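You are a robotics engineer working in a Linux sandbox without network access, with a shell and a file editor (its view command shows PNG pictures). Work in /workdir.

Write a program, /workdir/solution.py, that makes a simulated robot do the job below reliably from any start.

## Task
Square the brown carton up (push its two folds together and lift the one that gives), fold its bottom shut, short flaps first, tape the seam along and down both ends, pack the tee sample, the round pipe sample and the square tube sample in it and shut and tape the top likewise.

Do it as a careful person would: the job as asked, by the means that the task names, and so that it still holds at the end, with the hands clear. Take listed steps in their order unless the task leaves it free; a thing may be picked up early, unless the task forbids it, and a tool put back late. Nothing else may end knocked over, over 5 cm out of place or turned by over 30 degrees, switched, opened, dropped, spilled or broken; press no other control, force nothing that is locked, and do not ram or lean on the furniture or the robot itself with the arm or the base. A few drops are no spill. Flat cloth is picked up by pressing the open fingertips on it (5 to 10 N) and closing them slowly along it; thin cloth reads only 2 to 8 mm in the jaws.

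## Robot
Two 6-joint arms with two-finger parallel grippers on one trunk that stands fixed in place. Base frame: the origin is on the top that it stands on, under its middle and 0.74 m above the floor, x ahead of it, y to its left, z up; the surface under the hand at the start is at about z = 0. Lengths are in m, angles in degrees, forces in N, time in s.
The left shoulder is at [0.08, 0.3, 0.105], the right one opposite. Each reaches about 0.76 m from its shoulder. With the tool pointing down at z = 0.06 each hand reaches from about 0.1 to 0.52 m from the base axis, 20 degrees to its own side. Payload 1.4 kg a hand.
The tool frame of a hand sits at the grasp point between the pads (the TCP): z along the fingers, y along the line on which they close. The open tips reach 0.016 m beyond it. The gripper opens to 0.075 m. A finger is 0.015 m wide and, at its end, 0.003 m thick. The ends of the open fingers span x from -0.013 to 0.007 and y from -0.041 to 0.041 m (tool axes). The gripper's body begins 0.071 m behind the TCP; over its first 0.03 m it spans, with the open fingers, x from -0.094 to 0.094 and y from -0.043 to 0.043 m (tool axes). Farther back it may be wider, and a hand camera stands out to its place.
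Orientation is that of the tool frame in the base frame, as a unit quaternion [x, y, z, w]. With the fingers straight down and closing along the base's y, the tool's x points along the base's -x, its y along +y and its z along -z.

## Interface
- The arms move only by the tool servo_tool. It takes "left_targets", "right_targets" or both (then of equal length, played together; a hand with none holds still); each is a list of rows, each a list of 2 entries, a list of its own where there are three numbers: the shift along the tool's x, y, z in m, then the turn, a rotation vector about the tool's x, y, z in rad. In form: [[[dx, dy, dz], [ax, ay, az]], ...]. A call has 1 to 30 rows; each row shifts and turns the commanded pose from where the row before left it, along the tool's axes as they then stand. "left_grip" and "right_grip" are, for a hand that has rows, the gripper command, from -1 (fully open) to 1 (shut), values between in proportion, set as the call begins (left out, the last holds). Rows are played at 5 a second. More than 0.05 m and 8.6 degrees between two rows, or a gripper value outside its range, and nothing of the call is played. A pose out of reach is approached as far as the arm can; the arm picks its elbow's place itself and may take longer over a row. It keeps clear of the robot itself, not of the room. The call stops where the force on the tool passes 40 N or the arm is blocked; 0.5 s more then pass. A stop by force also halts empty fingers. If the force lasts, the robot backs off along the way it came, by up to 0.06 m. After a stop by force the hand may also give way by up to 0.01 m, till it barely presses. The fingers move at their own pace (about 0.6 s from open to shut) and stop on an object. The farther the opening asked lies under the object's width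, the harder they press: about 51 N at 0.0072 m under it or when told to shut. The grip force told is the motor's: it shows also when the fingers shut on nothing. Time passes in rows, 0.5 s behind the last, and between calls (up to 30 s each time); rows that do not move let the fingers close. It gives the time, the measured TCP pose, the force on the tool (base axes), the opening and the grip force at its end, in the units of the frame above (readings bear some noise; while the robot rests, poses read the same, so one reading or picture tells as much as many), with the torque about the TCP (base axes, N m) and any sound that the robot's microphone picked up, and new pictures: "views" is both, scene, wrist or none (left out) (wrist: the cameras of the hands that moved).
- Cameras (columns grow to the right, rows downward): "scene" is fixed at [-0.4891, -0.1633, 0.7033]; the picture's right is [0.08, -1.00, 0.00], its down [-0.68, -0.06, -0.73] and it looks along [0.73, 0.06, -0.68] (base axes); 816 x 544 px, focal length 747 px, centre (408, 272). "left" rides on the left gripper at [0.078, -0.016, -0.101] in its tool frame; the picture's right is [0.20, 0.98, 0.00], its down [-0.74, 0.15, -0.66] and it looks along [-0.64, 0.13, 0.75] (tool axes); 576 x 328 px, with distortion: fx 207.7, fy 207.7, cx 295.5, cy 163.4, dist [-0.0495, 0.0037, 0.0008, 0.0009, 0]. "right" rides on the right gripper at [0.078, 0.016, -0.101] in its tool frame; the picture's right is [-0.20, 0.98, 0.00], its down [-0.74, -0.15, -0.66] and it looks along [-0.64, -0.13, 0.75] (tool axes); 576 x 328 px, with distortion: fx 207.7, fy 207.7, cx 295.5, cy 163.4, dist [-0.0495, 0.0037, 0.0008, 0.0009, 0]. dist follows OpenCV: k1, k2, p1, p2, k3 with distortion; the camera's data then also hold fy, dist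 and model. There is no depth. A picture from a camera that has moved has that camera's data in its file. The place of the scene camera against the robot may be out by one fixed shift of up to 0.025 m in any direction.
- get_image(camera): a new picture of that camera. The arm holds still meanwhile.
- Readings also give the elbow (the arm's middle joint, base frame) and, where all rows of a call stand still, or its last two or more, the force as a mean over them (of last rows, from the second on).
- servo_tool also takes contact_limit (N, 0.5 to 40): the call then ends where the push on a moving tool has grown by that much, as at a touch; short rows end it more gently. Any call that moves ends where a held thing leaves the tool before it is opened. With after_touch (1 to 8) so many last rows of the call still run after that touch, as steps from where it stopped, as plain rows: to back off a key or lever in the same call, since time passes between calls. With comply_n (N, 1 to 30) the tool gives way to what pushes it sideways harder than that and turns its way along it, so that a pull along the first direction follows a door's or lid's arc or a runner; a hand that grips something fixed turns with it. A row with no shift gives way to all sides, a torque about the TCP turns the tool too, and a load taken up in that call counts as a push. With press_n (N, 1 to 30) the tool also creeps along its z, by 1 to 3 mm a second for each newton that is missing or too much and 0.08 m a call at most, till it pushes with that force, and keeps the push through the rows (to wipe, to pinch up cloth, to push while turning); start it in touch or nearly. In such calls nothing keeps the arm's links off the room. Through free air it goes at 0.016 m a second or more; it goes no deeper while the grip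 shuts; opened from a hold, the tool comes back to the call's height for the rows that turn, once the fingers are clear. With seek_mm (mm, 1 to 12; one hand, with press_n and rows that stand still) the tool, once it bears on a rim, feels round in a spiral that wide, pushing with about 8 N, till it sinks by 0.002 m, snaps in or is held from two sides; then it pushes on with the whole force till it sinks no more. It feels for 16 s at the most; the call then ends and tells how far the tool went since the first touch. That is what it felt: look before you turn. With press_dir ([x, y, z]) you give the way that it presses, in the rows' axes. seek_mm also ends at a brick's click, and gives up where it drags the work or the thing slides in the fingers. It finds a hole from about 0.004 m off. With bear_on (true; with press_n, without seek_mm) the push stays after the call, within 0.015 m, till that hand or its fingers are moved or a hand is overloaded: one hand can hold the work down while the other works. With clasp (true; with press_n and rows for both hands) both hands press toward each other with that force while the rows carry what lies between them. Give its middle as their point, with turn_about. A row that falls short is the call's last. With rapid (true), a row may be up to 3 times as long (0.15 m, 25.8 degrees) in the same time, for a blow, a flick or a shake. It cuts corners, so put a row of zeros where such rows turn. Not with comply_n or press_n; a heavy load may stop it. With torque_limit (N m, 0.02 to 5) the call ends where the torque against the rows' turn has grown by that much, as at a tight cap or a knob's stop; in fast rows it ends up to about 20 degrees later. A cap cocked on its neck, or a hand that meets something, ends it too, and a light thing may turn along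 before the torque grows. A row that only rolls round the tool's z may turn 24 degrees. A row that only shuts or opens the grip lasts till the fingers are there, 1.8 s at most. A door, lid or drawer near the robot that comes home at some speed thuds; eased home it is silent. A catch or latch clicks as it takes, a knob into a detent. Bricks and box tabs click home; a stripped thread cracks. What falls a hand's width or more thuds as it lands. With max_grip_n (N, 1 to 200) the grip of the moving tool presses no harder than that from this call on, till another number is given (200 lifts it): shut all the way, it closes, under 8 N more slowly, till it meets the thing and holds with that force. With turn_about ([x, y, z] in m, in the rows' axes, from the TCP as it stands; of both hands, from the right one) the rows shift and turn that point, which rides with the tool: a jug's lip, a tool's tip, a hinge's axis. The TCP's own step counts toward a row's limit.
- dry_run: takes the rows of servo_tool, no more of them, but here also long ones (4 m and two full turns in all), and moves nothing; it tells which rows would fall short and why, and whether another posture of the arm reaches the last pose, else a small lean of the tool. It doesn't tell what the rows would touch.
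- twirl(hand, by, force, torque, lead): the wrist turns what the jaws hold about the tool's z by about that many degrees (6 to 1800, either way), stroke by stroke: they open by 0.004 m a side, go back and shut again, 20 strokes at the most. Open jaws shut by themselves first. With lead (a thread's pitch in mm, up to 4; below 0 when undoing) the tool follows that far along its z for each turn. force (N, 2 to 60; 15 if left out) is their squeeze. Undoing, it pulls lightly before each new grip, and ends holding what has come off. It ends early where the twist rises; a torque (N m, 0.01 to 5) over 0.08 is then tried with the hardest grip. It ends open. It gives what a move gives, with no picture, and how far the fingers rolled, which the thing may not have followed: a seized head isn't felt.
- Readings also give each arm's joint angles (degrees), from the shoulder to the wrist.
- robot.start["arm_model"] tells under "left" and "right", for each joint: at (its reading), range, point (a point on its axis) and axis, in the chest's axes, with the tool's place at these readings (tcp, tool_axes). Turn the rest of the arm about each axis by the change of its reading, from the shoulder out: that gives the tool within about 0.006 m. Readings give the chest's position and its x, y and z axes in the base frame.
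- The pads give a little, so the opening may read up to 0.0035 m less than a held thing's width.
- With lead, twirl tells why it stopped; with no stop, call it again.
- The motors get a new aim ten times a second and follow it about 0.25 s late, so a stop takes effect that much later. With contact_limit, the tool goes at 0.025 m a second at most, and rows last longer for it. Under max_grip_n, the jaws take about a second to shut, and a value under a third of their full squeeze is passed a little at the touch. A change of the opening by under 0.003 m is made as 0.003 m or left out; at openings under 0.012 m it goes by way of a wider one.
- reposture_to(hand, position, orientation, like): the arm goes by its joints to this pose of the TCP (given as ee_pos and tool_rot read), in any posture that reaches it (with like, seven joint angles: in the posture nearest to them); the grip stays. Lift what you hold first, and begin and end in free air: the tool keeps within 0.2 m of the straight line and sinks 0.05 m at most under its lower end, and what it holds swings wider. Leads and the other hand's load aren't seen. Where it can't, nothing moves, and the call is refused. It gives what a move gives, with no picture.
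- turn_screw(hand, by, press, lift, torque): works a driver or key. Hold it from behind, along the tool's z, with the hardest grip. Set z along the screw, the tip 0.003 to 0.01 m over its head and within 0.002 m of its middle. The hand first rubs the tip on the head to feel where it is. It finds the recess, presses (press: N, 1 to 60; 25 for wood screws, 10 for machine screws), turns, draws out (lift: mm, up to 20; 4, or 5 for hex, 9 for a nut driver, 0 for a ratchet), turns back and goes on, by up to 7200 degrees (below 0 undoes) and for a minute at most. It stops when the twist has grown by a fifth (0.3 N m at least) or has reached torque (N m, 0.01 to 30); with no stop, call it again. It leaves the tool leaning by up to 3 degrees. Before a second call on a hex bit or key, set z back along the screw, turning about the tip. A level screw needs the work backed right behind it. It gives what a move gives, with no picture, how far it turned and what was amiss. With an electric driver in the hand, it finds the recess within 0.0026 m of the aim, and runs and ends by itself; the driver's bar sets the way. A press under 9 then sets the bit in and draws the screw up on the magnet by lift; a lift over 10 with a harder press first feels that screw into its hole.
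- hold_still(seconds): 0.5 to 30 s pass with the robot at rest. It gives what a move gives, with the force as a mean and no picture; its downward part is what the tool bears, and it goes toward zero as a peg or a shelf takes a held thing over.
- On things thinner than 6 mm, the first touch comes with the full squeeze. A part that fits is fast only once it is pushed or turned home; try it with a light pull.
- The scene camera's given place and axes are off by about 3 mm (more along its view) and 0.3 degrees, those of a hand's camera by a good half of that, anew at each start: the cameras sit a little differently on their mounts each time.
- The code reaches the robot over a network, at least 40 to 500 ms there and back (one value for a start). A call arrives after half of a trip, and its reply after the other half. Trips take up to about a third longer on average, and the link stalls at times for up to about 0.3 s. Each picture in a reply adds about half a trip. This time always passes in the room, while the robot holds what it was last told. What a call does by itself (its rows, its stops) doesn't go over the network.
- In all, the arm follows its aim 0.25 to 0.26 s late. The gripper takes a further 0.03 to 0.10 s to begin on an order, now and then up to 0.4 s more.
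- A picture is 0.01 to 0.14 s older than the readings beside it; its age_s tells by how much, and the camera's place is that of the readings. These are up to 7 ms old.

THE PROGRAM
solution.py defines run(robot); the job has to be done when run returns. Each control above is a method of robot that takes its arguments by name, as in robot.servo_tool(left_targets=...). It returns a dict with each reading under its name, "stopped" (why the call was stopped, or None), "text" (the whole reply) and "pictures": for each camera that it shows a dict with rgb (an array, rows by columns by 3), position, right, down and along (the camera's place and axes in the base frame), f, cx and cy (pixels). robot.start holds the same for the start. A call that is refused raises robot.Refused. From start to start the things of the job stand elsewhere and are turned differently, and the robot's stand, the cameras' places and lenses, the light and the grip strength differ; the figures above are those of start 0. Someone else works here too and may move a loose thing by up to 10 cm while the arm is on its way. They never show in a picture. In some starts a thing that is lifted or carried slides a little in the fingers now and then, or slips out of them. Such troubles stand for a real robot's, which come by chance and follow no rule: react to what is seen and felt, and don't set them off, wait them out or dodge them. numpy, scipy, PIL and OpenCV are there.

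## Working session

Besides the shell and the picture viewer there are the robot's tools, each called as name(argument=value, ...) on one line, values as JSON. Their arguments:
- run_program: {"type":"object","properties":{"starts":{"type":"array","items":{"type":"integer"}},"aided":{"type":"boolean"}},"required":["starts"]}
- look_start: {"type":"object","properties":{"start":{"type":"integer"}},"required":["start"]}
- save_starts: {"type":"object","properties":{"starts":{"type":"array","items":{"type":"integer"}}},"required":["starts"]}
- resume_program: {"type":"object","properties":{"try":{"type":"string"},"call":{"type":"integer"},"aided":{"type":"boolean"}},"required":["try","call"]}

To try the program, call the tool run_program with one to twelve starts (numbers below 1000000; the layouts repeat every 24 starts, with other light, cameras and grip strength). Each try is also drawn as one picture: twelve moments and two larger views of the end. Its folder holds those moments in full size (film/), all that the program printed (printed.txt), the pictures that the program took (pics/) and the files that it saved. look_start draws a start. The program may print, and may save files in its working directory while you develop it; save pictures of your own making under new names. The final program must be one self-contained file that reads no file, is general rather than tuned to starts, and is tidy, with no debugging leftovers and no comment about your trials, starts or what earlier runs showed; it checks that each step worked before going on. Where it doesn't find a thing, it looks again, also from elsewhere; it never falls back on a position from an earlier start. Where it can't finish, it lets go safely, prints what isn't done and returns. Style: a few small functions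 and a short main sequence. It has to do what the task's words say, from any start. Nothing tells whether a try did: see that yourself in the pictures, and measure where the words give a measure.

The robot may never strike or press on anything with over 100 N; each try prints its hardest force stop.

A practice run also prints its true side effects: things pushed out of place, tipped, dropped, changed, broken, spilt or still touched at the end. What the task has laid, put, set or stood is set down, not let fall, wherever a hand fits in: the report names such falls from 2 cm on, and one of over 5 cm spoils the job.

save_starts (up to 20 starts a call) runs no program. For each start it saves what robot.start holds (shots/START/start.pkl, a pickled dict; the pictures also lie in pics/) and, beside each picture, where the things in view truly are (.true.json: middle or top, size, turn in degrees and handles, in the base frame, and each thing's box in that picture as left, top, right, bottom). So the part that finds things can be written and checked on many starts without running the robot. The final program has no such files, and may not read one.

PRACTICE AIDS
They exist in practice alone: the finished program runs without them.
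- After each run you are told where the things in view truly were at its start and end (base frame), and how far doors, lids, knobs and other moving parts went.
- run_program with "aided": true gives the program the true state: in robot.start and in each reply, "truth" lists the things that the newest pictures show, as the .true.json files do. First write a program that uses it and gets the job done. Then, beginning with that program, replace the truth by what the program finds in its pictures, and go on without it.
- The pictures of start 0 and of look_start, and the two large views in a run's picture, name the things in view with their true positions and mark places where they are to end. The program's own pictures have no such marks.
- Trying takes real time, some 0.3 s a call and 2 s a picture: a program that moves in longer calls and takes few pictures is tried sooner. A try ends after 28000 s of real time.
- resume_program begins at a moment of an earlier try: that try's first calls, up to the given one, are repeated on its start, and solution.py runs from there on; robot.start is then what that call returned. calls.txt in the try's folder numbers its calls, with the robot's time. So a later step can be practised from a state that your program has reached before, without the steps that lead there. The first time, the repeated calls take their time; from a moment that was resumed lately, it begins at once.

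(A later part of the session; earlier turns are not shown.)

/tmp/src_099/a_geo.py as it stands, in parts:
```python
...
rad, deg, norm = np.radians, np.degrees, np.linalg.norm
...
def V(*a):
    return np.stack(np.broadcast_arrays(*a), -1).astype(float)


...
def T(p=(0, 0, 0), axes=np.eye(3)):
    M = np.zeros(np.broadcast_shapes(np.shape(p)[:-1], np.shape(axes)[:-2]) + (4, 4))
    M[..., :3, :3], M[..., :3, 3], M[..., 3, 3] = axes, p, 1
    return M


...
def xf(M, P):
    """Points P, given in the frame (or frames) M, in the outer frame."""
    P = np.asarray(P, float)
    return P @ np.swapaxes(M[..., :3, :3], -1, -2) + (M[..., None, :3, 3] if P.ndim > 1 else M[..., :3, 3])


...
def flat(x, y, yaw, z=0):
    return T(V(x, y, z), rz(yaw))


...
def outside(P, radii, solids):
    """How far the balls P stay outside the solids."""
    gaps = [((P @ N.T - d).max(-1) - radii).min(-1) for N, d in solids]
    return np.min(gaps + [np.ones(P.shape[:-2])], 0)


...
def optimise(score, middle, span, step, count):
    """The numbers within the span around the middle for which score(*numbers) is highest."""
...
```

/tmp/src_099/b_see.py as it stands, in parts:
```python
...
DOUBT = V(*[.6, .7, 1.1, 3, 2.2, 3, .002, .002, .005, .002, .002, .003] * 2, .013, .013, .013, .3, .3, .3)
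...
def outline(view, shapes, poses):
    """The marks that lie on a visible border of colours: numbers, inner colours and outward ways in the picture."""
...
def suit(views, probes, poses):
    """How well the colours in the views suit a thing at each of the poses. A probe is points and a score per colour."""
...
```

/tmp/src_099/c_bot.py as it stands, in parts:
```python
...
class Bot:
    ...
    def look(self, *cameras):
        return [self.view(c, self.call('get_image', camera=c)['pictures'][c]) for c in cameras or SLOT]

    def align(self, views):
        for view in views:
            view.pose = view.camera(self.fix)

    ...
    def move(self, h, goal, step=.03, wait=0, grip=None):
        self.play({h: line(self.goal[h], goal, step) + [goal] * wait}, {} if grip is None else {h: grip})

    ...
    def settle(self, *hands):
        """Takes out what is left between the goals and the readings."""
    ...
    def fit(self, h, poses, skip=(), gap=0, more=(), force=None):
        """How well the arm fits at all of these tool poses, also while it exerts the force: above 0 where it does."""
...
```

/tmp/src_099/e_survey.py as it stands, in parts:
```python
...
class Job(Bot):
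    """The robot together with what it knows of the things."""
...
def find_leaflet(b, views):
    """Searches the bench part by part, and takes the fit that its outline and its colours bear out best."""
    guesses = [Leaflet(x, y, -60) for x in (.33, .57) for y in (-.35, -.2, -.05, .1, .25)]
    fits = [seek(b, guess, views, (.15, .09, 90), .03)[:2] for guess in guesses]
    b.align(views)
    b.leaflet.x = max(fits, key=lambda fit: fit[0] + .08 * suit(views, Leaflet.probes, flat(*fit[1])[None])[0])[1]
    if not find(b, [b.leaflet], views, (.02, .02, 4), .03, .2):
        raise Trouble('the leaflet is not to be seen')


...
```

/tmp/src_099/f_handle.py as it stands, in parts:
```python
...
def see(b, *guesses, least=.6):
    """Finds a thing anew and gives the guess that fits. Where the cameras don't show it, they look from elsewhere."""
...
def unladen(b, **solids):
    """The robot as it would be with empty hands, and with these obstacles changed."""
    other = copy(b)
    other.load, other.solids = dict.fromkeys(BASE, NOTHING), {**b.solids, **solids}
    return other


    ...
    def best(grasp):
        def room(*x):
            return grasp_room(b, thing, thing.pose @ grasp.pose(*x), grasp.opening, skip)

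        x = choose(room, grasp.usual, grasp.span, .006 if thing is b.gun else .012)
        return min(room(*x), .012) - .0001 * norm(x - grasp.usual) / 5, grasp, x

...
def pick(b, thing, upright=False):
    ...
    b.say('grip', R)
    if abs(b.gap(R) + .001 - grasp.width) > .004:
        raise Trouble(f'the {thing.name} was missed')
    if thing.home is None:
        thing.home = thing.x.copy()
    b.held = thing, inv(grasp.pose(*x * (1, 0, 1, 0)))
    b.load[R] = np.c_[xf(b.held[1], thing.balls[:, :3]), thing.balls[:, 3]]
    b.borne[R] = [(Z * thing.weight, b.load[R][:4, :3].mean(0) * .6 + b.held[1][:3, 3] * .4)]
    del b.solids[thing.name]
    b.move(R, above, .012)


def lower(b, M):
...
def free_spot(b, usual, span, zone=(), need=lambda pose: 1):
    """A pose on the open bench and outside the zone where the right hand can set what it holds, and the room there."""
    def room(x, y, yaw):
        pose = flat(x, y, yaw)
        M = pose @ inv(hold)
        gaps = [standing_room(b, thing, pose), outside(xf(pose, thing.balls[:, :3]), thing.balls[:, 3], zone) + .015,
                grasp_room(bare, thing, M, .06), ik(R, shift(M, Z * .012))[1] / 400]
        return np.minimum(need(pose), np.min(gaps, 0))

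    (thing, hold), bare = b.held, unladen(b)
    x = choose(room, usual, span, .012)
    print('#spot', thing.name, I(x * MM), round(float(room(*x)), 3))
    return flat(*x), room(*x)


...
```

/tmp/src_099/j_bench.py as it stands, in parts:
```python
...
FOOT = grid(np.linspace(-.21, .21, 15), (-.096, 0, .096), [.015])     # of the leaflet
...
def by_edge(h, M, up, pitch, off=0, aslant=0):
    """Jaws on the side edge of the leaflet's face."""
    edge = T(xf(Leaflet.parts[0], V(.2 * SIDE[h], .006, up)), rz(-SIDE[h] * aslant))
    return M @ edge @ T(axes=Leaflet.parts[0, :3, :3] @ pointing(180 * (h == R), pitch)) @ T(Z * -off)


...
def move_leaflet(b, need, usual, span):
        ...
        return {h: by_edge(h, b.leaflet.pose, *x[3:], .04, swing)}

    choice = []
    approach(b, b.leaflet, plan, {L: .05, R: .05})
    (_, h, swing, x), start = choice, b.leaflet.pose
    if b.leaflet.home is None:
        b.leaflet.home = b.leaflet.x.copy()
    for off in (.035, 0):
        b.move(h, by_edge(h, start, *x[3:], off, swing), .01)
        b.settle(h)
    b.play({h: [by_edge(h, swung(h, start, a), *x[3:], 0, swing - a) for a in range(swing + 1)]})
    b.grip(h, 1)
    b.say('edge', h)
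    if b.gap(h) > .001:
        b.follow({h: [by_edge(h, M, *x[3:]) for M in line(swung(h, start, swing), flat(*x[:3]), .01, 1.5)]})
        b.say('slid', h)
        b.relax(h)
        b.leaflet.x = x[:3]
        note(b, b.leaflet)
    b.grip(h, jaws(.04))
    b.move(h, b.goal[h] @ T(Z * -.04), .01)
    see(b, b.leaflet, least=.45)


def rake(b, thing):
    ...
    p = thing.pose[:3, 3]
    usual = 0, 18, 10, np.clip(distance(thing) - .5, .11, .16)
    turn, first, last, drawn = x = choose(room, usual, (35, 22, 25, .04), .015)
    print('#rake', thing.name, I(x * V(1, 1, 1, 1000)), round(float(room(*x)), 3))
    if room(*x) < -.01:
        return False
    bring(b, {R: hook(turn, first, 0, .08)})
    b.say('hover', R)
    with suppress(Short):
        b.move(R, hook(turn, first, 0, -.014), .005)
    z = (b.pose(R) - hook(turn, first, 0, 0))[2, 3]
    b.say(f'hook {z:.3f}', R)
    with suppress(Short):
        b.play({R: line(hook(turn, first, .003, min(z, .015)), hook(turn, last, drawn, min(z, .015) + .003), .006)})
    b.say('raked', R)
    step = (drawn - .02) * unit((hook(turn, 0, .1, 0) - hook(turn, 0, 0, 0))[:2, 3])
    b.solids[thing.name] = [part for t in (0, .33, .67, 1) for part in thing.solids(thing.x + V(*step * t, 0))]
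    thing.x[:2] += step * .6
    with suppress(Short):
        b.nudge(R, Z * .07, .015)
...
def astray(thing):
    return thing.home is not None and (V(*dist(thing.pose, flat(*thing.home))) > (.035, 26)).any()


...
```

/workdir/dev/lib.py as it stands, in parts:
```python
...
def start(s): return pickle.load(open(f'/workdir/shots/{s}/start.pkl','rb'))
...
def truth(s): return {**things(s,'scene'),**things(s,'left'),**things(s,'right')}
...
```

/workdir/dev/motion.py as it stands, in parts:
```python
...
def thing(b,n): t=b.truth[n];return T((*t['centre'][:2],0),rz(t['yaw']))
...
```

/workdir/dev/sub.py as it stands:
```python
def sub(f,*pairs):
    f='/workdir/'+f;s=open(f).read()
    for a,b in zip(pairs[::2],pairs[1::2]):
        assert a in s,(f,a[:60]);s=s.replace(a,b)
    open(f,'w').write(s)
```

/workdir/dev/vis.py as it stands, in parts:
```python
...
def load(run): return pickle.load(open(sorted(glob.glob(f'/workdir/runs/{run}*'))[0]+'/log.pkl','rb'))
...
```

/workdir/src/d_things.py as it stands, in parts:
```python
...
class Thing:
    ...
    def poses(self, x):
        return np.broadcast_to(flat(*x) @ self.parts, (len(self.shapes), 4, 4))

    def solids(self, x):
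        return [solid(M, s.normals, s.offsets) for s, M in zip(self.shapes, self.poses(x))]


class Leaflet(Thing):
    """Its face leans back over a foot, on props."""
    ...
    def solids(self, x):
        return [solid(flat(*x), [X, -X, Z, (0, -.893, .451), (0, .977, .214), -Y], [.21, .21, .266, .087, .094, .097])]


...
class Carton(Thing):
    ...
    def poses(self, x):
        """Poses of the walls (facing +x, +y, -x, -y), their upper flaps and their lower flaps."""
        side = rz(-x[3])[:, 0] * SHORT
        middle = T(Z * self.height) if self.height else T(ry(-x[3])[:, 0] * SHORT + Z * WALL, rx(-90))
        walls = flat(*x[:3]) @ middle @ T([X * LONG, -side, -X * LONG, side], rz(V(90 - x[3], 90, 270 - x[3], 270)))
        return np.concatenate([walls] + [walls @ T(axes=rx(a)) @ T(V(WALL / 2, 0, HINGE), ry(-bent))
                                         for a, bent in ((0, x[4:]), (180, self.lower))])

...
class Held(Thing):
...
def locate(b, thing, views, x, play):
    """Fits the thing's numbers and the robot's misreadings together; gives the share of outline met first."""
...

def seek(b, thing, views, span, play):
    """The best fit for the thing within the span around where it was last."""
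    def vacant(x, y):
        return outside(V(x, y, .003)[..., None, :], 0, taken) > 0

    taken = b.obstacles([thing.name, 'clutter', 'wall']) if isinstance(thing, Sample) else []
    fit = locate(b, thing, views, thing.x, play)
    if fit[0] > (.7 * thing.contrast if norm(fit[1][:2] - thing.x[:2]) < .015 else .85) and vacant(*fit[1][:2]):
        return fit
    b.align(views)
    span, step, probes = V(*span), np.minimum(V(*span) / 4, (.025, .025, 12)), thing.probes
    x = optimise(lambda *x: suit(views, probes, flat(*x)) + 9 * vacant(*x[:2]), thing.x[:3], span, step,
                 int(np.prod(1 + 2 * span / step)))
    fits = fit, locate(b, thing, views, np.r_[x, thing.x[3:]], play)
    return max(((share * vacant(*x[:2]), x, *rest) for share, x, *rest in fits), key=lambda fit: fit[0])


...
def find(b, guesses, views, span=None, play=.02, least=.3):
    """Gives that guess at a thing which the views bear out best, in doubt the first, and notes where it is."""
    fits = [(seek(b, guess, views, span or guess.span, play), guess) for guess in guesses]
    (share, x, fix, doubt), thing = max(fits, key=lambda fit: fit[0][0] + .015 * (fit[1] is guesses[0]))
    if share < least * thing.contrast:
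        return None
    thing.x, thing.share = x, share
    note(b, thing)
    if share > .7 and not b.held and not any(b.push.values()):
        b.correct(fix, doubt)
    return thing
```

```bash
cd /workdir && cat > /tmp/e3.py <<'EOF'
exec(open('dev/sub.py').read())
sub('src/d_things.py','''def seek(b, thing, views, span, play):''','''def merit(b, thing, views, fit):
    """The share of outline that a fit meets. Where the outline is faint, the colours count as well."""
    b.align(views)
    return fit[0] + (1 - thing.contrast) / 3 * suit(views, thing.probes, flat(*fit[1][:3])[None])[0]


def seek(b, thing, views, span, play):''',
'''    fits = fit, locate(b, thing, views, np.r_[x, thing.x[3:]], play)
    return max(((share * vacant(*x[:2]), x, *rest) for share, x, *rest in fits), key=lambda fit: fit[0])
''','''    fits = [(share * vacant(*x[:2]), x, *rest)
            for share, x, *rest in (fit, locate(b, thing, views, np.r_[x, thing.x[3:]], play))]
    return max(fits, key=lambda fit: merit(b, thing, views, fit))
''',
"return outside(V(x, y, .003)[..., None, :], 0, taken) > 0","return outside(V(x, y, .003)[..., None, :], .008, taken) > 0",
'''    if share < least * thing.contrast:
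''','''    if share < least * thing.contrast ** (1 if norm(x[:2] - thing.x[:2]) < .03 else .5):
''')
sub('src/e_survey.py','''    """Searches the bench part by part, and takes the fit that its outline and its colours bear out best."""
    guesses = [Leaflet(x, y, -60) for x in (.33, .57) for y in (-.35, -.2, -.05, .1, .25)]
    fits = [seek(b, guess, views, (.15, .09, 90), .03)[:2] for guess in guesses]
    b.align(views)
    b.leaflet.x = max(fits, key=lambda fit: fit[0] + .08 * suit(views, Leaflet.probes, flat(*fit[1])[None])[0])[1]
''','''    """Searches the bench part by part for the leaflet."""
    guesses = [Leaflet(x, y, -60) for x in (.33, .57) for y in (-.35, -.2, -.05, .1, .25)]
    fits = [seek(b, guess, views, (.15, .09, 90), .03) for guess in guesses]
    b.leaflet.x = max(fits, key=lambda fit: merit(b, b.leaflet, views, fit))[1]
''')
sub('src/j_bench.py','''        b.move(h, by_edge(h, start, *x[3:], off, swing), .01)
        b.settle(h)
''','''        with suppress(Short):
            b.move(h, by_edge(h, start, *x[3:], off, swing), .01)
            b.settle(h)
''','''    b.move(h, b.goal[h] @ T(Z * -.04), .01)
    see(b, b.leaflet''','''    with suppress(Short):
        b.move(h, b.goal[h] @ T(Z * -.04), .01)
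    see(b, b.leaflet''',"> (.035, 26)).any()","> (.032, 24)).any()")
sub('src/f_handle.py','''    del b.solids[thing.name]
    b.move(R, above, .012)
''','''    del b.solids[thing.name]
    with suppress(Short):
        b.move(R, above, .012)
''','''    (thing, hold), bare = b.held, unladen(b)
''','''    (thing, hold), bare = b.held, unladen(b, carton=[(N, d + .008) for N, d in b.solids['carton']])
''')
EOF
python3 /tmp/e3.py; grep -n "Thing.solids(b.leaflet" src/*.py; (OMP_NUM_THREADS=1 timeout 560 python3 dev/firstq.py 0 2 /tmp/fl.py > /tmp/f0.txt 2>&1 & OMP_NUM_THREADS=1 timeout 560 python3 dev/firstq.py 1 2 /tmp/fl.py > /tmp/f1.txt 2>&1; wait); cat /tmp/f0.txt /tmp/f1.txt
```

```text
src/e_survey.py:128:    b.solids.update(clutter=[solid(T(), [Z], [.06])], leaflet=Thing.solids(b.leaflet, b.leaflet.x))
10 no truth
106 no truth
137 17 BAD 0.37 (43,-42,1) suit true/found [0.3652 1.9109] share at truth 0.35 3.6s
154 no truth
49 0.37 0.42 0.49 0.51 0.51 0.52 0.54 0.55 0.56 0.56 0.57 0.57 0.57 0.58 0.58 0.58 0.60 0.61 0.62 0.63 0.63 0.64 0.64 0.64 0.65 0.65 0.65 0.65 0.66 0.66 0.66 0.66 0.67 0.67 0.68 0.69 0.70 0.70 0.72 0.72 0.72 0.73 0.73 0.75 0.75 0.75 0.78 0.80 0.82
1 1 BAD 0.64 (-51,377,8) suit true/found [1.6189 0.9874] share at truth 0.54 3.5s
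32 8 BAD 0.74 (76,-70,0) suit true/found [1.3112 0.9718] share at truth 0.64 3.2s
130 no truth
138 18 BAD 0.71 (71,-71,-1) suit true/found [0.9756 0.845 ] share at truth 0.67 3.1s
50 0.47 0.48 0.50 0.51 0.51 0.53 0.55 0.57 0.58 0.58 0.58 0.58 0.59 0.59 0.60 0.60 0.60 0.60 0.60 0.61 0.62 0.62 0.64 0.64 0.65 0.65 0.65 0.65 0.66 0.66 0.67 0.67 0.68 0.69 0.70 0.70 0.71 0.71 0.71 0.71 0.71 0.73 0.74 0.75 0.75 0.75 0.76 0.76 0.79 0.80
```

```bash
cd /workdir && cat > dev/firstq2.py <<'EOF'
exec(open('/workdir/dev/lib.py').read())
class Rob:
    Refused=KeyError
    def __init__(s,st): s.start=st
    def get_image(s,camera): return s.start
S=sorted(int(x) for x in os.listdir('/workdir/shots') if x.isdigit());k=int(sys.argv[1]);o={}
S0,P0=Leaflet.shapes,Leaflet.parts
for s in S[k::2]:
    b=Job(Rob(start(s)));views=b.look('scene',R,L);t=truth(s).get('leaflet')
    if not t: continue
    xt=V(*t['centre'][:2],t.get('yaw',0));b.align(views);seeds=[xt]
    for g in [V(x,y,-60) for x in (.33,.57) for y in (-.35,-.2,-.05,.1,.25)]:
        span=V(.15,.09,90);step=np.minimum(span/4,(.025,.025,12))
        seeds+=[g,optimise(lambda *x:suit(views,Leaflet.probes,flat(*x)),g,span,step,int(np.prod(1+2*span/step)))]
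    for w in (0,1):
        Leaflet.shapes,Leaflet.parts=S0[:2+w],P0[:2+w];r=[]
        for x0 in seeds:
            sh,x,fix,_=locate(b,b.leaflet,views,x0,.03);n=sum(len(outline(v,Leaflet.shapes,b.leaflet.poses(x))[0]) for v in views)
            s1=suit(views,Leaflet.probes,flat(*x)[None])[0];b.align(views)
            r.append((sh,n,suit(views,Leaflet.probes,flat(*x)[None])[0],s1,norm(xf(flat(*x),FOOT)-xf(flat(*xt),FOOT),axis=1).max(),*(x-xt),norm((fix/DOUBT))))
        o[s,w]=np.array(r)
pickle.dump(o,open(f'/tmp/fq{k}.pkl','wb'))
EOF
(OMP_NUM_THREADS=1 timeout 570 python3 dev/firstq2.py 0 & OMP_NUM_THREADS=1 timeout 570 python3 dev/firstq2.py 1; wait); cat > /tmp/an2.py <<'EOF'
import pickle,numpy as np
np.set_printoptions(precision=2,suppress=True,linewidth=170)
o={**pickle.load(open('/tmp/fq0.pkl','rb')),**pickle.load(open('/tmp/fq1.pkl','rb'))}
def ev(name,f):
    for w in (0,1):
        bad=[];mg=[]
        for (s,ww),A in o.items():
            if ww==w:
                A=A[1:];m=f(A);i=m.argmax()
                if A[i,4]>.05: bad.append(s)
        print(name,'w',w,sorted(bad),end=' | ')
    print()
for a in (.03,.08,.14,.25): ev(f'suit{a}',lambda A:A[:,0]+a*A[:,2])
for a in (0,.05,.1,.2):
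  for c in (50,100,200): ev(f'n{c} suit{a}',lambda A:A[:,0]*(A[:,1]+10)/(A[:,1]+c)+a*A[:,2])
for s in (1,32,137,138):
    A=o[s,1];print(s);print(A[0]);print(A[1:][np.argsort(-A[1:,0]-.14*A[1:,2])[:3]])
EOF
python3 /tmp/an2.py
```

```text
suit0.03 w 0 [137, 138] | suit0.03 w 1 [1, 32, 138] | 
suit0.08 w 0 [138] | suit0.08 w 1 [1, 32, 138] | 
suit0.14 w 0 [138] | suit0.14 w 1 [1, 32, 137, 138] | 
suit0.25 w 0 [1, 149] | suit0.25 w 1 [1, 32, 103, 137] | 
n50 suit0 w 0 [137] | n50 suit0 w 1 [1, 32, 138, 148] | 
n100 suit0 w 0 [148] | n100 suit0 w 1 [5, 32, 148] | 
n200 suit0 w 0 [148] | n200 suit0 w 1 [5, 7, 32, 124, 148, 149] | 
n50 suit0.05 w 0 [] | n50 suit0.05 w 1 [1, 32] | 
n100 suit0.05 w 0 [149] | n100 suit0.05 w 1 [1, 32, 149] | 
n200 suit0.05 w 0 [149] | n200 suit0.05 w 1 [32, 103, 137, 138, 148, 149] | 
n50 suit0.1 w 0 [149] | n50 suit0.1 w 1 [1, 32, 137, 149] | 
n100 suit0.1 w 0 [149] | n100 suit0.1 w 1 [1, 32, 103, 137, 149] | 
n200 suit0.1 w 0 [103, 138, 149] | n200 suit0.1 w 1 [32, 103, 137, 138, 148, 149] | 
n50 suit0.2 w 0 [149] | n50 suit0.2 w 1 [1, 32, 103, 137, 149] | 
n100 suit0.2 w 0 [103, 138, 149] | n100 suit0.2 w 1 [1, 32, 103, 137, 138, 149] | 
n200 suit0.2 w 0 [20, 37, 103, 138, 149] | n200 suit0.2 w 1 [1, 32, 103, 137, 138, 149] | 
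1
[  0.54 220.     2.03   1.82   0.01  -0.01  -0.01   0.1    5.65]
[[  0.64  93.     0.93   1.14   0.41  -0.05   0.38   8.14   5.96]
 [  0.61 104.     0.65   1.21   0.41  -0.05   0.38   8.02   5.85]
 [  0.58  76.     0.6    0.56   0.32   0.05   0.28   8.07   7.5 ]]
32
[ 0.65 82.    0.28  1.09  0.   -0.    0.    0.83  7.53]
[[ 0.74 78.    1.23  1.12  0.1   0.08 -0.07  0.51  5.91]
 [ 0.75 75.    0.96  1.13  0.1   0.07 -0.07  0.5   5.94]
 [ 0.67 78.    1.11  1.19  0.01  0.    0.    0.61  5.57]]
137
[  0.35 234.     0.68   2.05   0.    -0.     0.     0.57   1.84]
[[  0.32 251.     1.9    2.5    0.07   0.05  -0.05   1.36   6.63]
 [  0.37 234.     1.5    2.7    0.01   0.     0.     1.19   2.9 ]
 [  0.35 237.     1.43   2.05   0.01   0.     0.     0.85   2.09]]
138
[ 0.68 79.    1.01  0.89  0.    0.   -0.   -0.56  5.6 ]
[[ 0.71 66.    0.82  0.84  0.1   0.07 -0.07 -0.58  4.18]
 [ 0.67 78.    1.02  0.89  0.    0.   -0.   -0.57  5.39]
 [ 0.66 79.    0.91  0.98  0.   -0.   -0.   -0.6   5.94]]
```

```bash
cd /workdir && wc -l src/*.py && cat src/d_things.py
```

```text
   288 src/a_geo.py
   210 src/b_see.py
   347 src/c_bot.py
   228 src/d_things.py
   149 src/e_survey.py
   243 src/f_handle.py
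   301 src/g_square.py
   219 src/h_flaps.py
   169 src/i_tape.py
   234 src/j_bench.py
    48 src/k_pack.py
    78 src/y_main.py
  2514 total


# ---------------------------------------------------------------- the things

LONG, SHORT, FLAP, WALL = .11, .075, .075, .004     # half sides within the carton, a flap's length, the card
LYING, BOTTOM_UP, UPRIGHT = 0, .127, .053           # the height of the middle of the walls
SHUT = V(94, 90, 94, 90)
HINGE = V(.0465, .0505, .0465, .0505)               # from the middle of the walls to the hinge of each flap


class Grasp:
    """Jaws that open so far and shut to this width, in the frame S on a thing.

    The hand may vary its place along S, its head, its pitch and its roll by the span."""

    def __init__(self, S, pitch, span, width, opening, aside=0):
        self.S, self.usual, self.span = S, (0, 0, pitch, 0), span
        self.width, self.opening, self.aside = width, opening, aside

    def pose(self, along, head, pitch, roll):
        return self.S @ T(V(along, 0, 0), pointing(head, pitch, roll)) @ T(Y * self.aside)


class Thing:
    """Something on the bench at x (place, turn and what else may vary), with shapes, their poses and colour probes.

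    A probe is a set of points with a score each for bench, card, orange, red, green and plain."""
    spread, span, parts = V(.02, .02, 8), V(.13, .13, 30), T()[None]
    home = None                                     # where it was before the robot moved it
    contrast = 1                                    # how much of its outline stands out

    def __init__(self, *x):
        self.x = V(*x)

    @property
    def pose(self):
        return flat(*self.x[:3])

    def poses(self, x):
        return np.broadcast_to(flat(*x) @ self.parts, (len(self.shapes), 4, 4))

    def solids(self, x):
        return [solid(M, s.normals, s.offsets) for s, M in zip(self.shapes, self.poses(x))]


class Leaflet(Thing):
    """Its face leans back over a foot, on props."""
    name, contrast = 'leaflet', .58
    parts = np.stack([T(Y * -.0965, rx(-26.8)), T(), T(axes=frame(X, Y))])
    shapes = [block((-.21, 0, 0), (.21, .001, .297), PLAIN, .02),
              block((-.21, -.096, 0), (.21, .096, .001), PLAIN, .02),
              Shape([(-.0965, 0), (.09, 0), (.016, .223)], -.125, .125, PLAIN, .02)]
    probes = [(xf(parts[0], grid(np.linspace(-.2, .2, 9), [0], np.linspace(.008, .285, 7))), (-2, .5, .5, 0, -1, .5)),
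              (xf(parts[0], grid([-.15, -.05, .05, .15], [0], [.05, .07, .17, .19])), (-1, .8, .8, 0, -1, -.4)),
              (xf(parts[0], grid(np.linspace(-.2, .2, 9), [0], [.008])), (-1, -.5, -1, -1, -1, .4)),
              (grid(np.linspace(-.24, .24, 11), [-.112], [0]), (.7, .3, 0, 0, 0, -.7)),
              (grid([-.235, .235], [-.1, -.08], [0]), (.5, .2, 0, 0, 0, -.5))]

    def solids(self, x):
        return [solid(flat(*x), [X, -X, Z, (0, -.893, .451), (0, .977, .214), -Y], [.21, .21, .266, .087, .094, .097])]


class Gun(Thing):
    name = 'tape gun'
    shapes = [drum(.038, .01, .053, .005, .053, ORANGE), drum(.038, .01, .037, .005, .055, RED),
              block((-.153, -.028, .015), (-.028, -.006, .043), RED, .008)]
    probes = [(grid(np.linspace(-.145, -.04, 8), [-.017], [.035]), (-.5, -.5, 0, 1, -.5, -.3)),
              (grid([.02, .056], [-.008, .028], [.055]), (-.3, -.3, 0, .6, -.3, -.2)),
              (rz(np.arange(0, 360, 45))[:, :, 0] * .045 + (.038, .01, .052), (-.4, 0, .6, 0, -.4, -.2))]

    balls = np.array([(.141, -.05, .029, .028), (.093, -.021, .029, .03), (.038, .01, .029, .058)]
                     + [(x, -.017, .029, .022) for x in (-.04, -.075, -.11, -.14)])
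    weight, span = 4.2, V(.13, .13, 60)

    def solids(self, x):
        return [box(flat(*x), (-.154, -.03, 0), (0, 0, .045)), box(flat(*x), (-.02, -.063, 0), (.154, .063, .058))]

    def grasps(self, upright):
        return [Grasp(T((-.062, -.018, .023), rz(175)), 80, (.008, 1, 15, 28), .022, .06)]


class Carton(Thing):
    """x goes on with the angle of its walls and those of its upper flaps. It lies as long as its height is 0."""
    name, height, lower = 'carton', LYING, np.zeros(4)
    spread = V(.02, .02, 8, 6, 2, 2, 2, 2)
    shapes = ([block((0, -w, -h), (WALL, w, h), CARD) for w, h in zip((SHORT, LONG) * 2, HINGE)]
              + [block((-WALL / 2, WALL - w, 0), (WALL / 2, w - WALL, FLAP), CARD) for w in (SHORT, LONG) * 4])

    def but(self, pose=None, angle=None, upper=None, **others):
        """A guess at the carton after a change."""
        guess = copy(self)
        guess.x = np.r_[self.x[:3] if pose is None else (*pose[:2, 3], yaw_of(pose)),
                        self.x[3] if angle is None else angle, self.x[4:] if upper is None else upper]
        vars(guess).update({'spread': Carton.spread, **others})
        return guess

    def folded(self, flap, angle):
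        this = np.arange(8) == 4 + flap
        return self.but(upper=np.where(this, angle, self.x)[4:], spread=np.where(this, 7, Carton.spread))

    def poses(self, x):
        """Poses of the walls (facing +x, +y, -x, -y), their upper flaps and their lower flaps."""
        side = rz(-x[3])[:, 0] * SHORT
        middle = T(Z * self.height) if self.height else T(ry(-x[3])[:, 0] * SHORT + Z * WALL, rx(-90))
        walls = flat(*x[:3]) @ middle @ T([X * LONG, -side, -X * LONG, side], rz(V(90 - x[3], 90, 270 - x[3], 270)))
        return np.concatenate([walls] + [walls @ T(axes=rx(a)) @ T(V(WALL / 2, 0, HINGE), ry(-bent))
                                         for a, bent in ((0, x[4:]), (180, self.lower))])

    @property
    def probes(self):
        P = marks(self.shapes, self.poses(np.r_[0, 0, 0, self.x[3:]]))
        middle, half = (P.max(0) + P.min(0)) / 2, (P.max(0) - P.min(0)) / 2
        rim = grid(*[np.linspace(-1, 1, 7)] * 2, [0])
        return [(middle + (P[::len(P) // 70] - middle) * .9, (-1.5, 1, 1, 0, -.5, -.5)),
                (rim[abs(rim).max(1) == 1] * (half + .012) + middle * (1, 1, 0), (.3, -.3, 0, 0, 0, 0))]


class Sample(Thing):
    """A grey piece of metal; half is half its size, and width is what the jaws hold of it."""
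    spread, span, weight = V(.015, .015, 15), V(.13, .13, 90), 1

    @property
    def probes(self):
        ring = grid(*[np.linspace(-1, 1, 5)] * 2, [0])
        P = marks(self.shapes, self.poses(np.zeros(3)))
        return [(P[::3] * .8 + Z * .003, (-1, -1, -1, -1, -1, 1)),
                (ring[abs(ring).max(1) == 1] * (self.half + .007), (.5, 0, 0, 0, 0, -.5))]

    @property
    def balls(self):
        return V(V(-1, 0, 1) * (self.half[0] - self.half[1]), 0, self.half[2], self.half[1] + .004)

    def solids(self, x):
        return [box(flat(*x), self.half * (-1, -1, 0), self.half * (1, 1, 2))]

    def grasps(self, upright):
        z, span = (self.half[2] * 2 - .003, (.001, 1, 7, 3)) if upright else (self.half[2] + .007, (.018, 28, 55, 12))
        return [Grasp(T(Z * z, rz(head)), 90, span, self.width, self.width + .04) for head in (0, 180)]


class Tee(Sample):
    name, half, width = 'tee sample', V(.04, .024, .018), .005
    shapes = [block((-.04, -.024, 0), (.04, .024, .005), PLAIN, .006),
              block((-.04, -.0025, 0), (.04, .0025, .036), PLAIN, .006)]


class Pipe(Sample):
    name, half = 'round pipe sample', V(.024, .024, .019)
    shapes = [drum(0, 0, .024, 0, .038, PLAIN)]

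    def grasps(self, upright):
        """Upright, it is taken by its wall."""
        z, *way = (.036, (.0001, 90, 7, 3), .006, .024, .022) if upright else (.026, (.0001, 90, 55, 12), .048, .075)
        return [Grasp(T(Z * z, rz(head - self.x[2])), 90, *way) for head in (0, 180)]


class Tube(Sample):
    name, half, width = 'square tube sample', V(.045, .015, .015), .03
    shapes = [block((-.045, -.015, 0), (.045, .015, .03), PLAIN, .006)]


class Held(Thing):
    """A thing in a hand that is at a known pose; x is by how much it has slipped and turned there."""
    spread = V(.004, .004, .004, 2.5, 6, 2.5)

    def __init__(self, hand, thing, hold):
        super().__init__(*np.zeros(6))
        self.hand, self.shapes, self.hold = hand, thing.shapes, hold

    def slipped(self, x):
        return T(x[:3], rot(rad(x[3:]))) @ self.hold

    def poses(self, x):
        return np.broadcast_to(self.hand @ self.slipped(x), (len(self.shapes), 4, 4))


def locate(b, thing, views, x, play):
    """Fits the thing's numbers and the robot's misreadings together; gives the share of outline met first."""
    n, strain = len(x), np.zeros(len(DOUBT))
    for h, pushes in b.push.items():
        strain[SLOT[h]:][:9] = sum(norm(force) for force, _ in pushes + b.borne[h]) / 15
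    doubt = b.doubt + np.diag(DOUBT * strain) ** 2
    for view in views:
        view.screens = [] if isinstance(thing, (Carton, Leaflet)) else b.solids.get('carton', []) + b.solids.get('leaflet', [])
    x, spread, share = refine(views, thing.shapes, lambda x: (thing.poses(x[:n]), [v.camera(x[n:]) for v in views]),
                              np.r_[x, b.fix], block_diag(np.diag(thing.spread ** 2), doubt), play)
    return share, x[:n], x[n:], spread[n:, n:]


def merit(b, thing, views, fit):
    """The share of outline that a fit meets. Where the outline is faint, the colours count as well."""
    b.align(views)
    return fit[0] + (1 - thing.contrast) / 3 * suit(views, thing.probes, flat(*fit[1][:3])[None])[0]


def seek(b, thing, views, span, play):
    """The best fit for the thing within the span around where it was last."""
    def vacant(x, y):
        return outside(V(x, y, .003)[..., None, :], .008, taken) > 0

    taken = b.obstacles([thing.name, 'clutter', 'wall']) if isinstance(thing, Sample) else []
    fit = locate(b, thing, views, thing.x, play)
    if fit[0] > (.7 * thing.contrast if norm(fit[1][:2] - thing.x[:2]) < .015 else .85) and vacant(*fit[1][:2]):
        return fit
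    b.align(views)
    span, step, probes = V(*span), np.minimum(V(*span) / 4, (.025, .025, 12)), thing.probes
    x = optimise(lambda *x: suit(views, probes, flat(*x)) + 9 * vacant(*x[:2]), thing.x[:3], span, step,
                 int(np.prod(1 + 2 * span / step)))
    fits = [(share * vacant(*x[:2]), x, *rest)
            for share, x, *rest in (fit, locate(b, thing, views, np.r_[x, thing.x[3:]], play))]
    return max(fits, key=lambda fit: merit(b, thing, views, fit))


def note(b, thing):
    b.solids[thing.name] = thing.solids(thing.x)


def find(b, guesses, views, span=None, play=.02, least=.3):
    """Gives that guess at a thing which the views bear out best, in doubt the first, and notes where it is."""
    fits = [(seek(b, guess, views, span or guess.span, play), guess) for guess in guesses]
    (share, x, fix, doubt), thing = max(fits, key=lambda fit: fit[0][0] + .015 * (fit[1] is guesses[0]))
    if share < least * thing.contrast ** (1 if norm(x[:2] - thing.x[:2]) < .03 else .5):
        return None
    thing.x, thing.share = x, share
    note(b, thing)
    if share > .7 and not b.held and not any(b.push.values()):
        b.correct(fix, doubt)
    return thing
```

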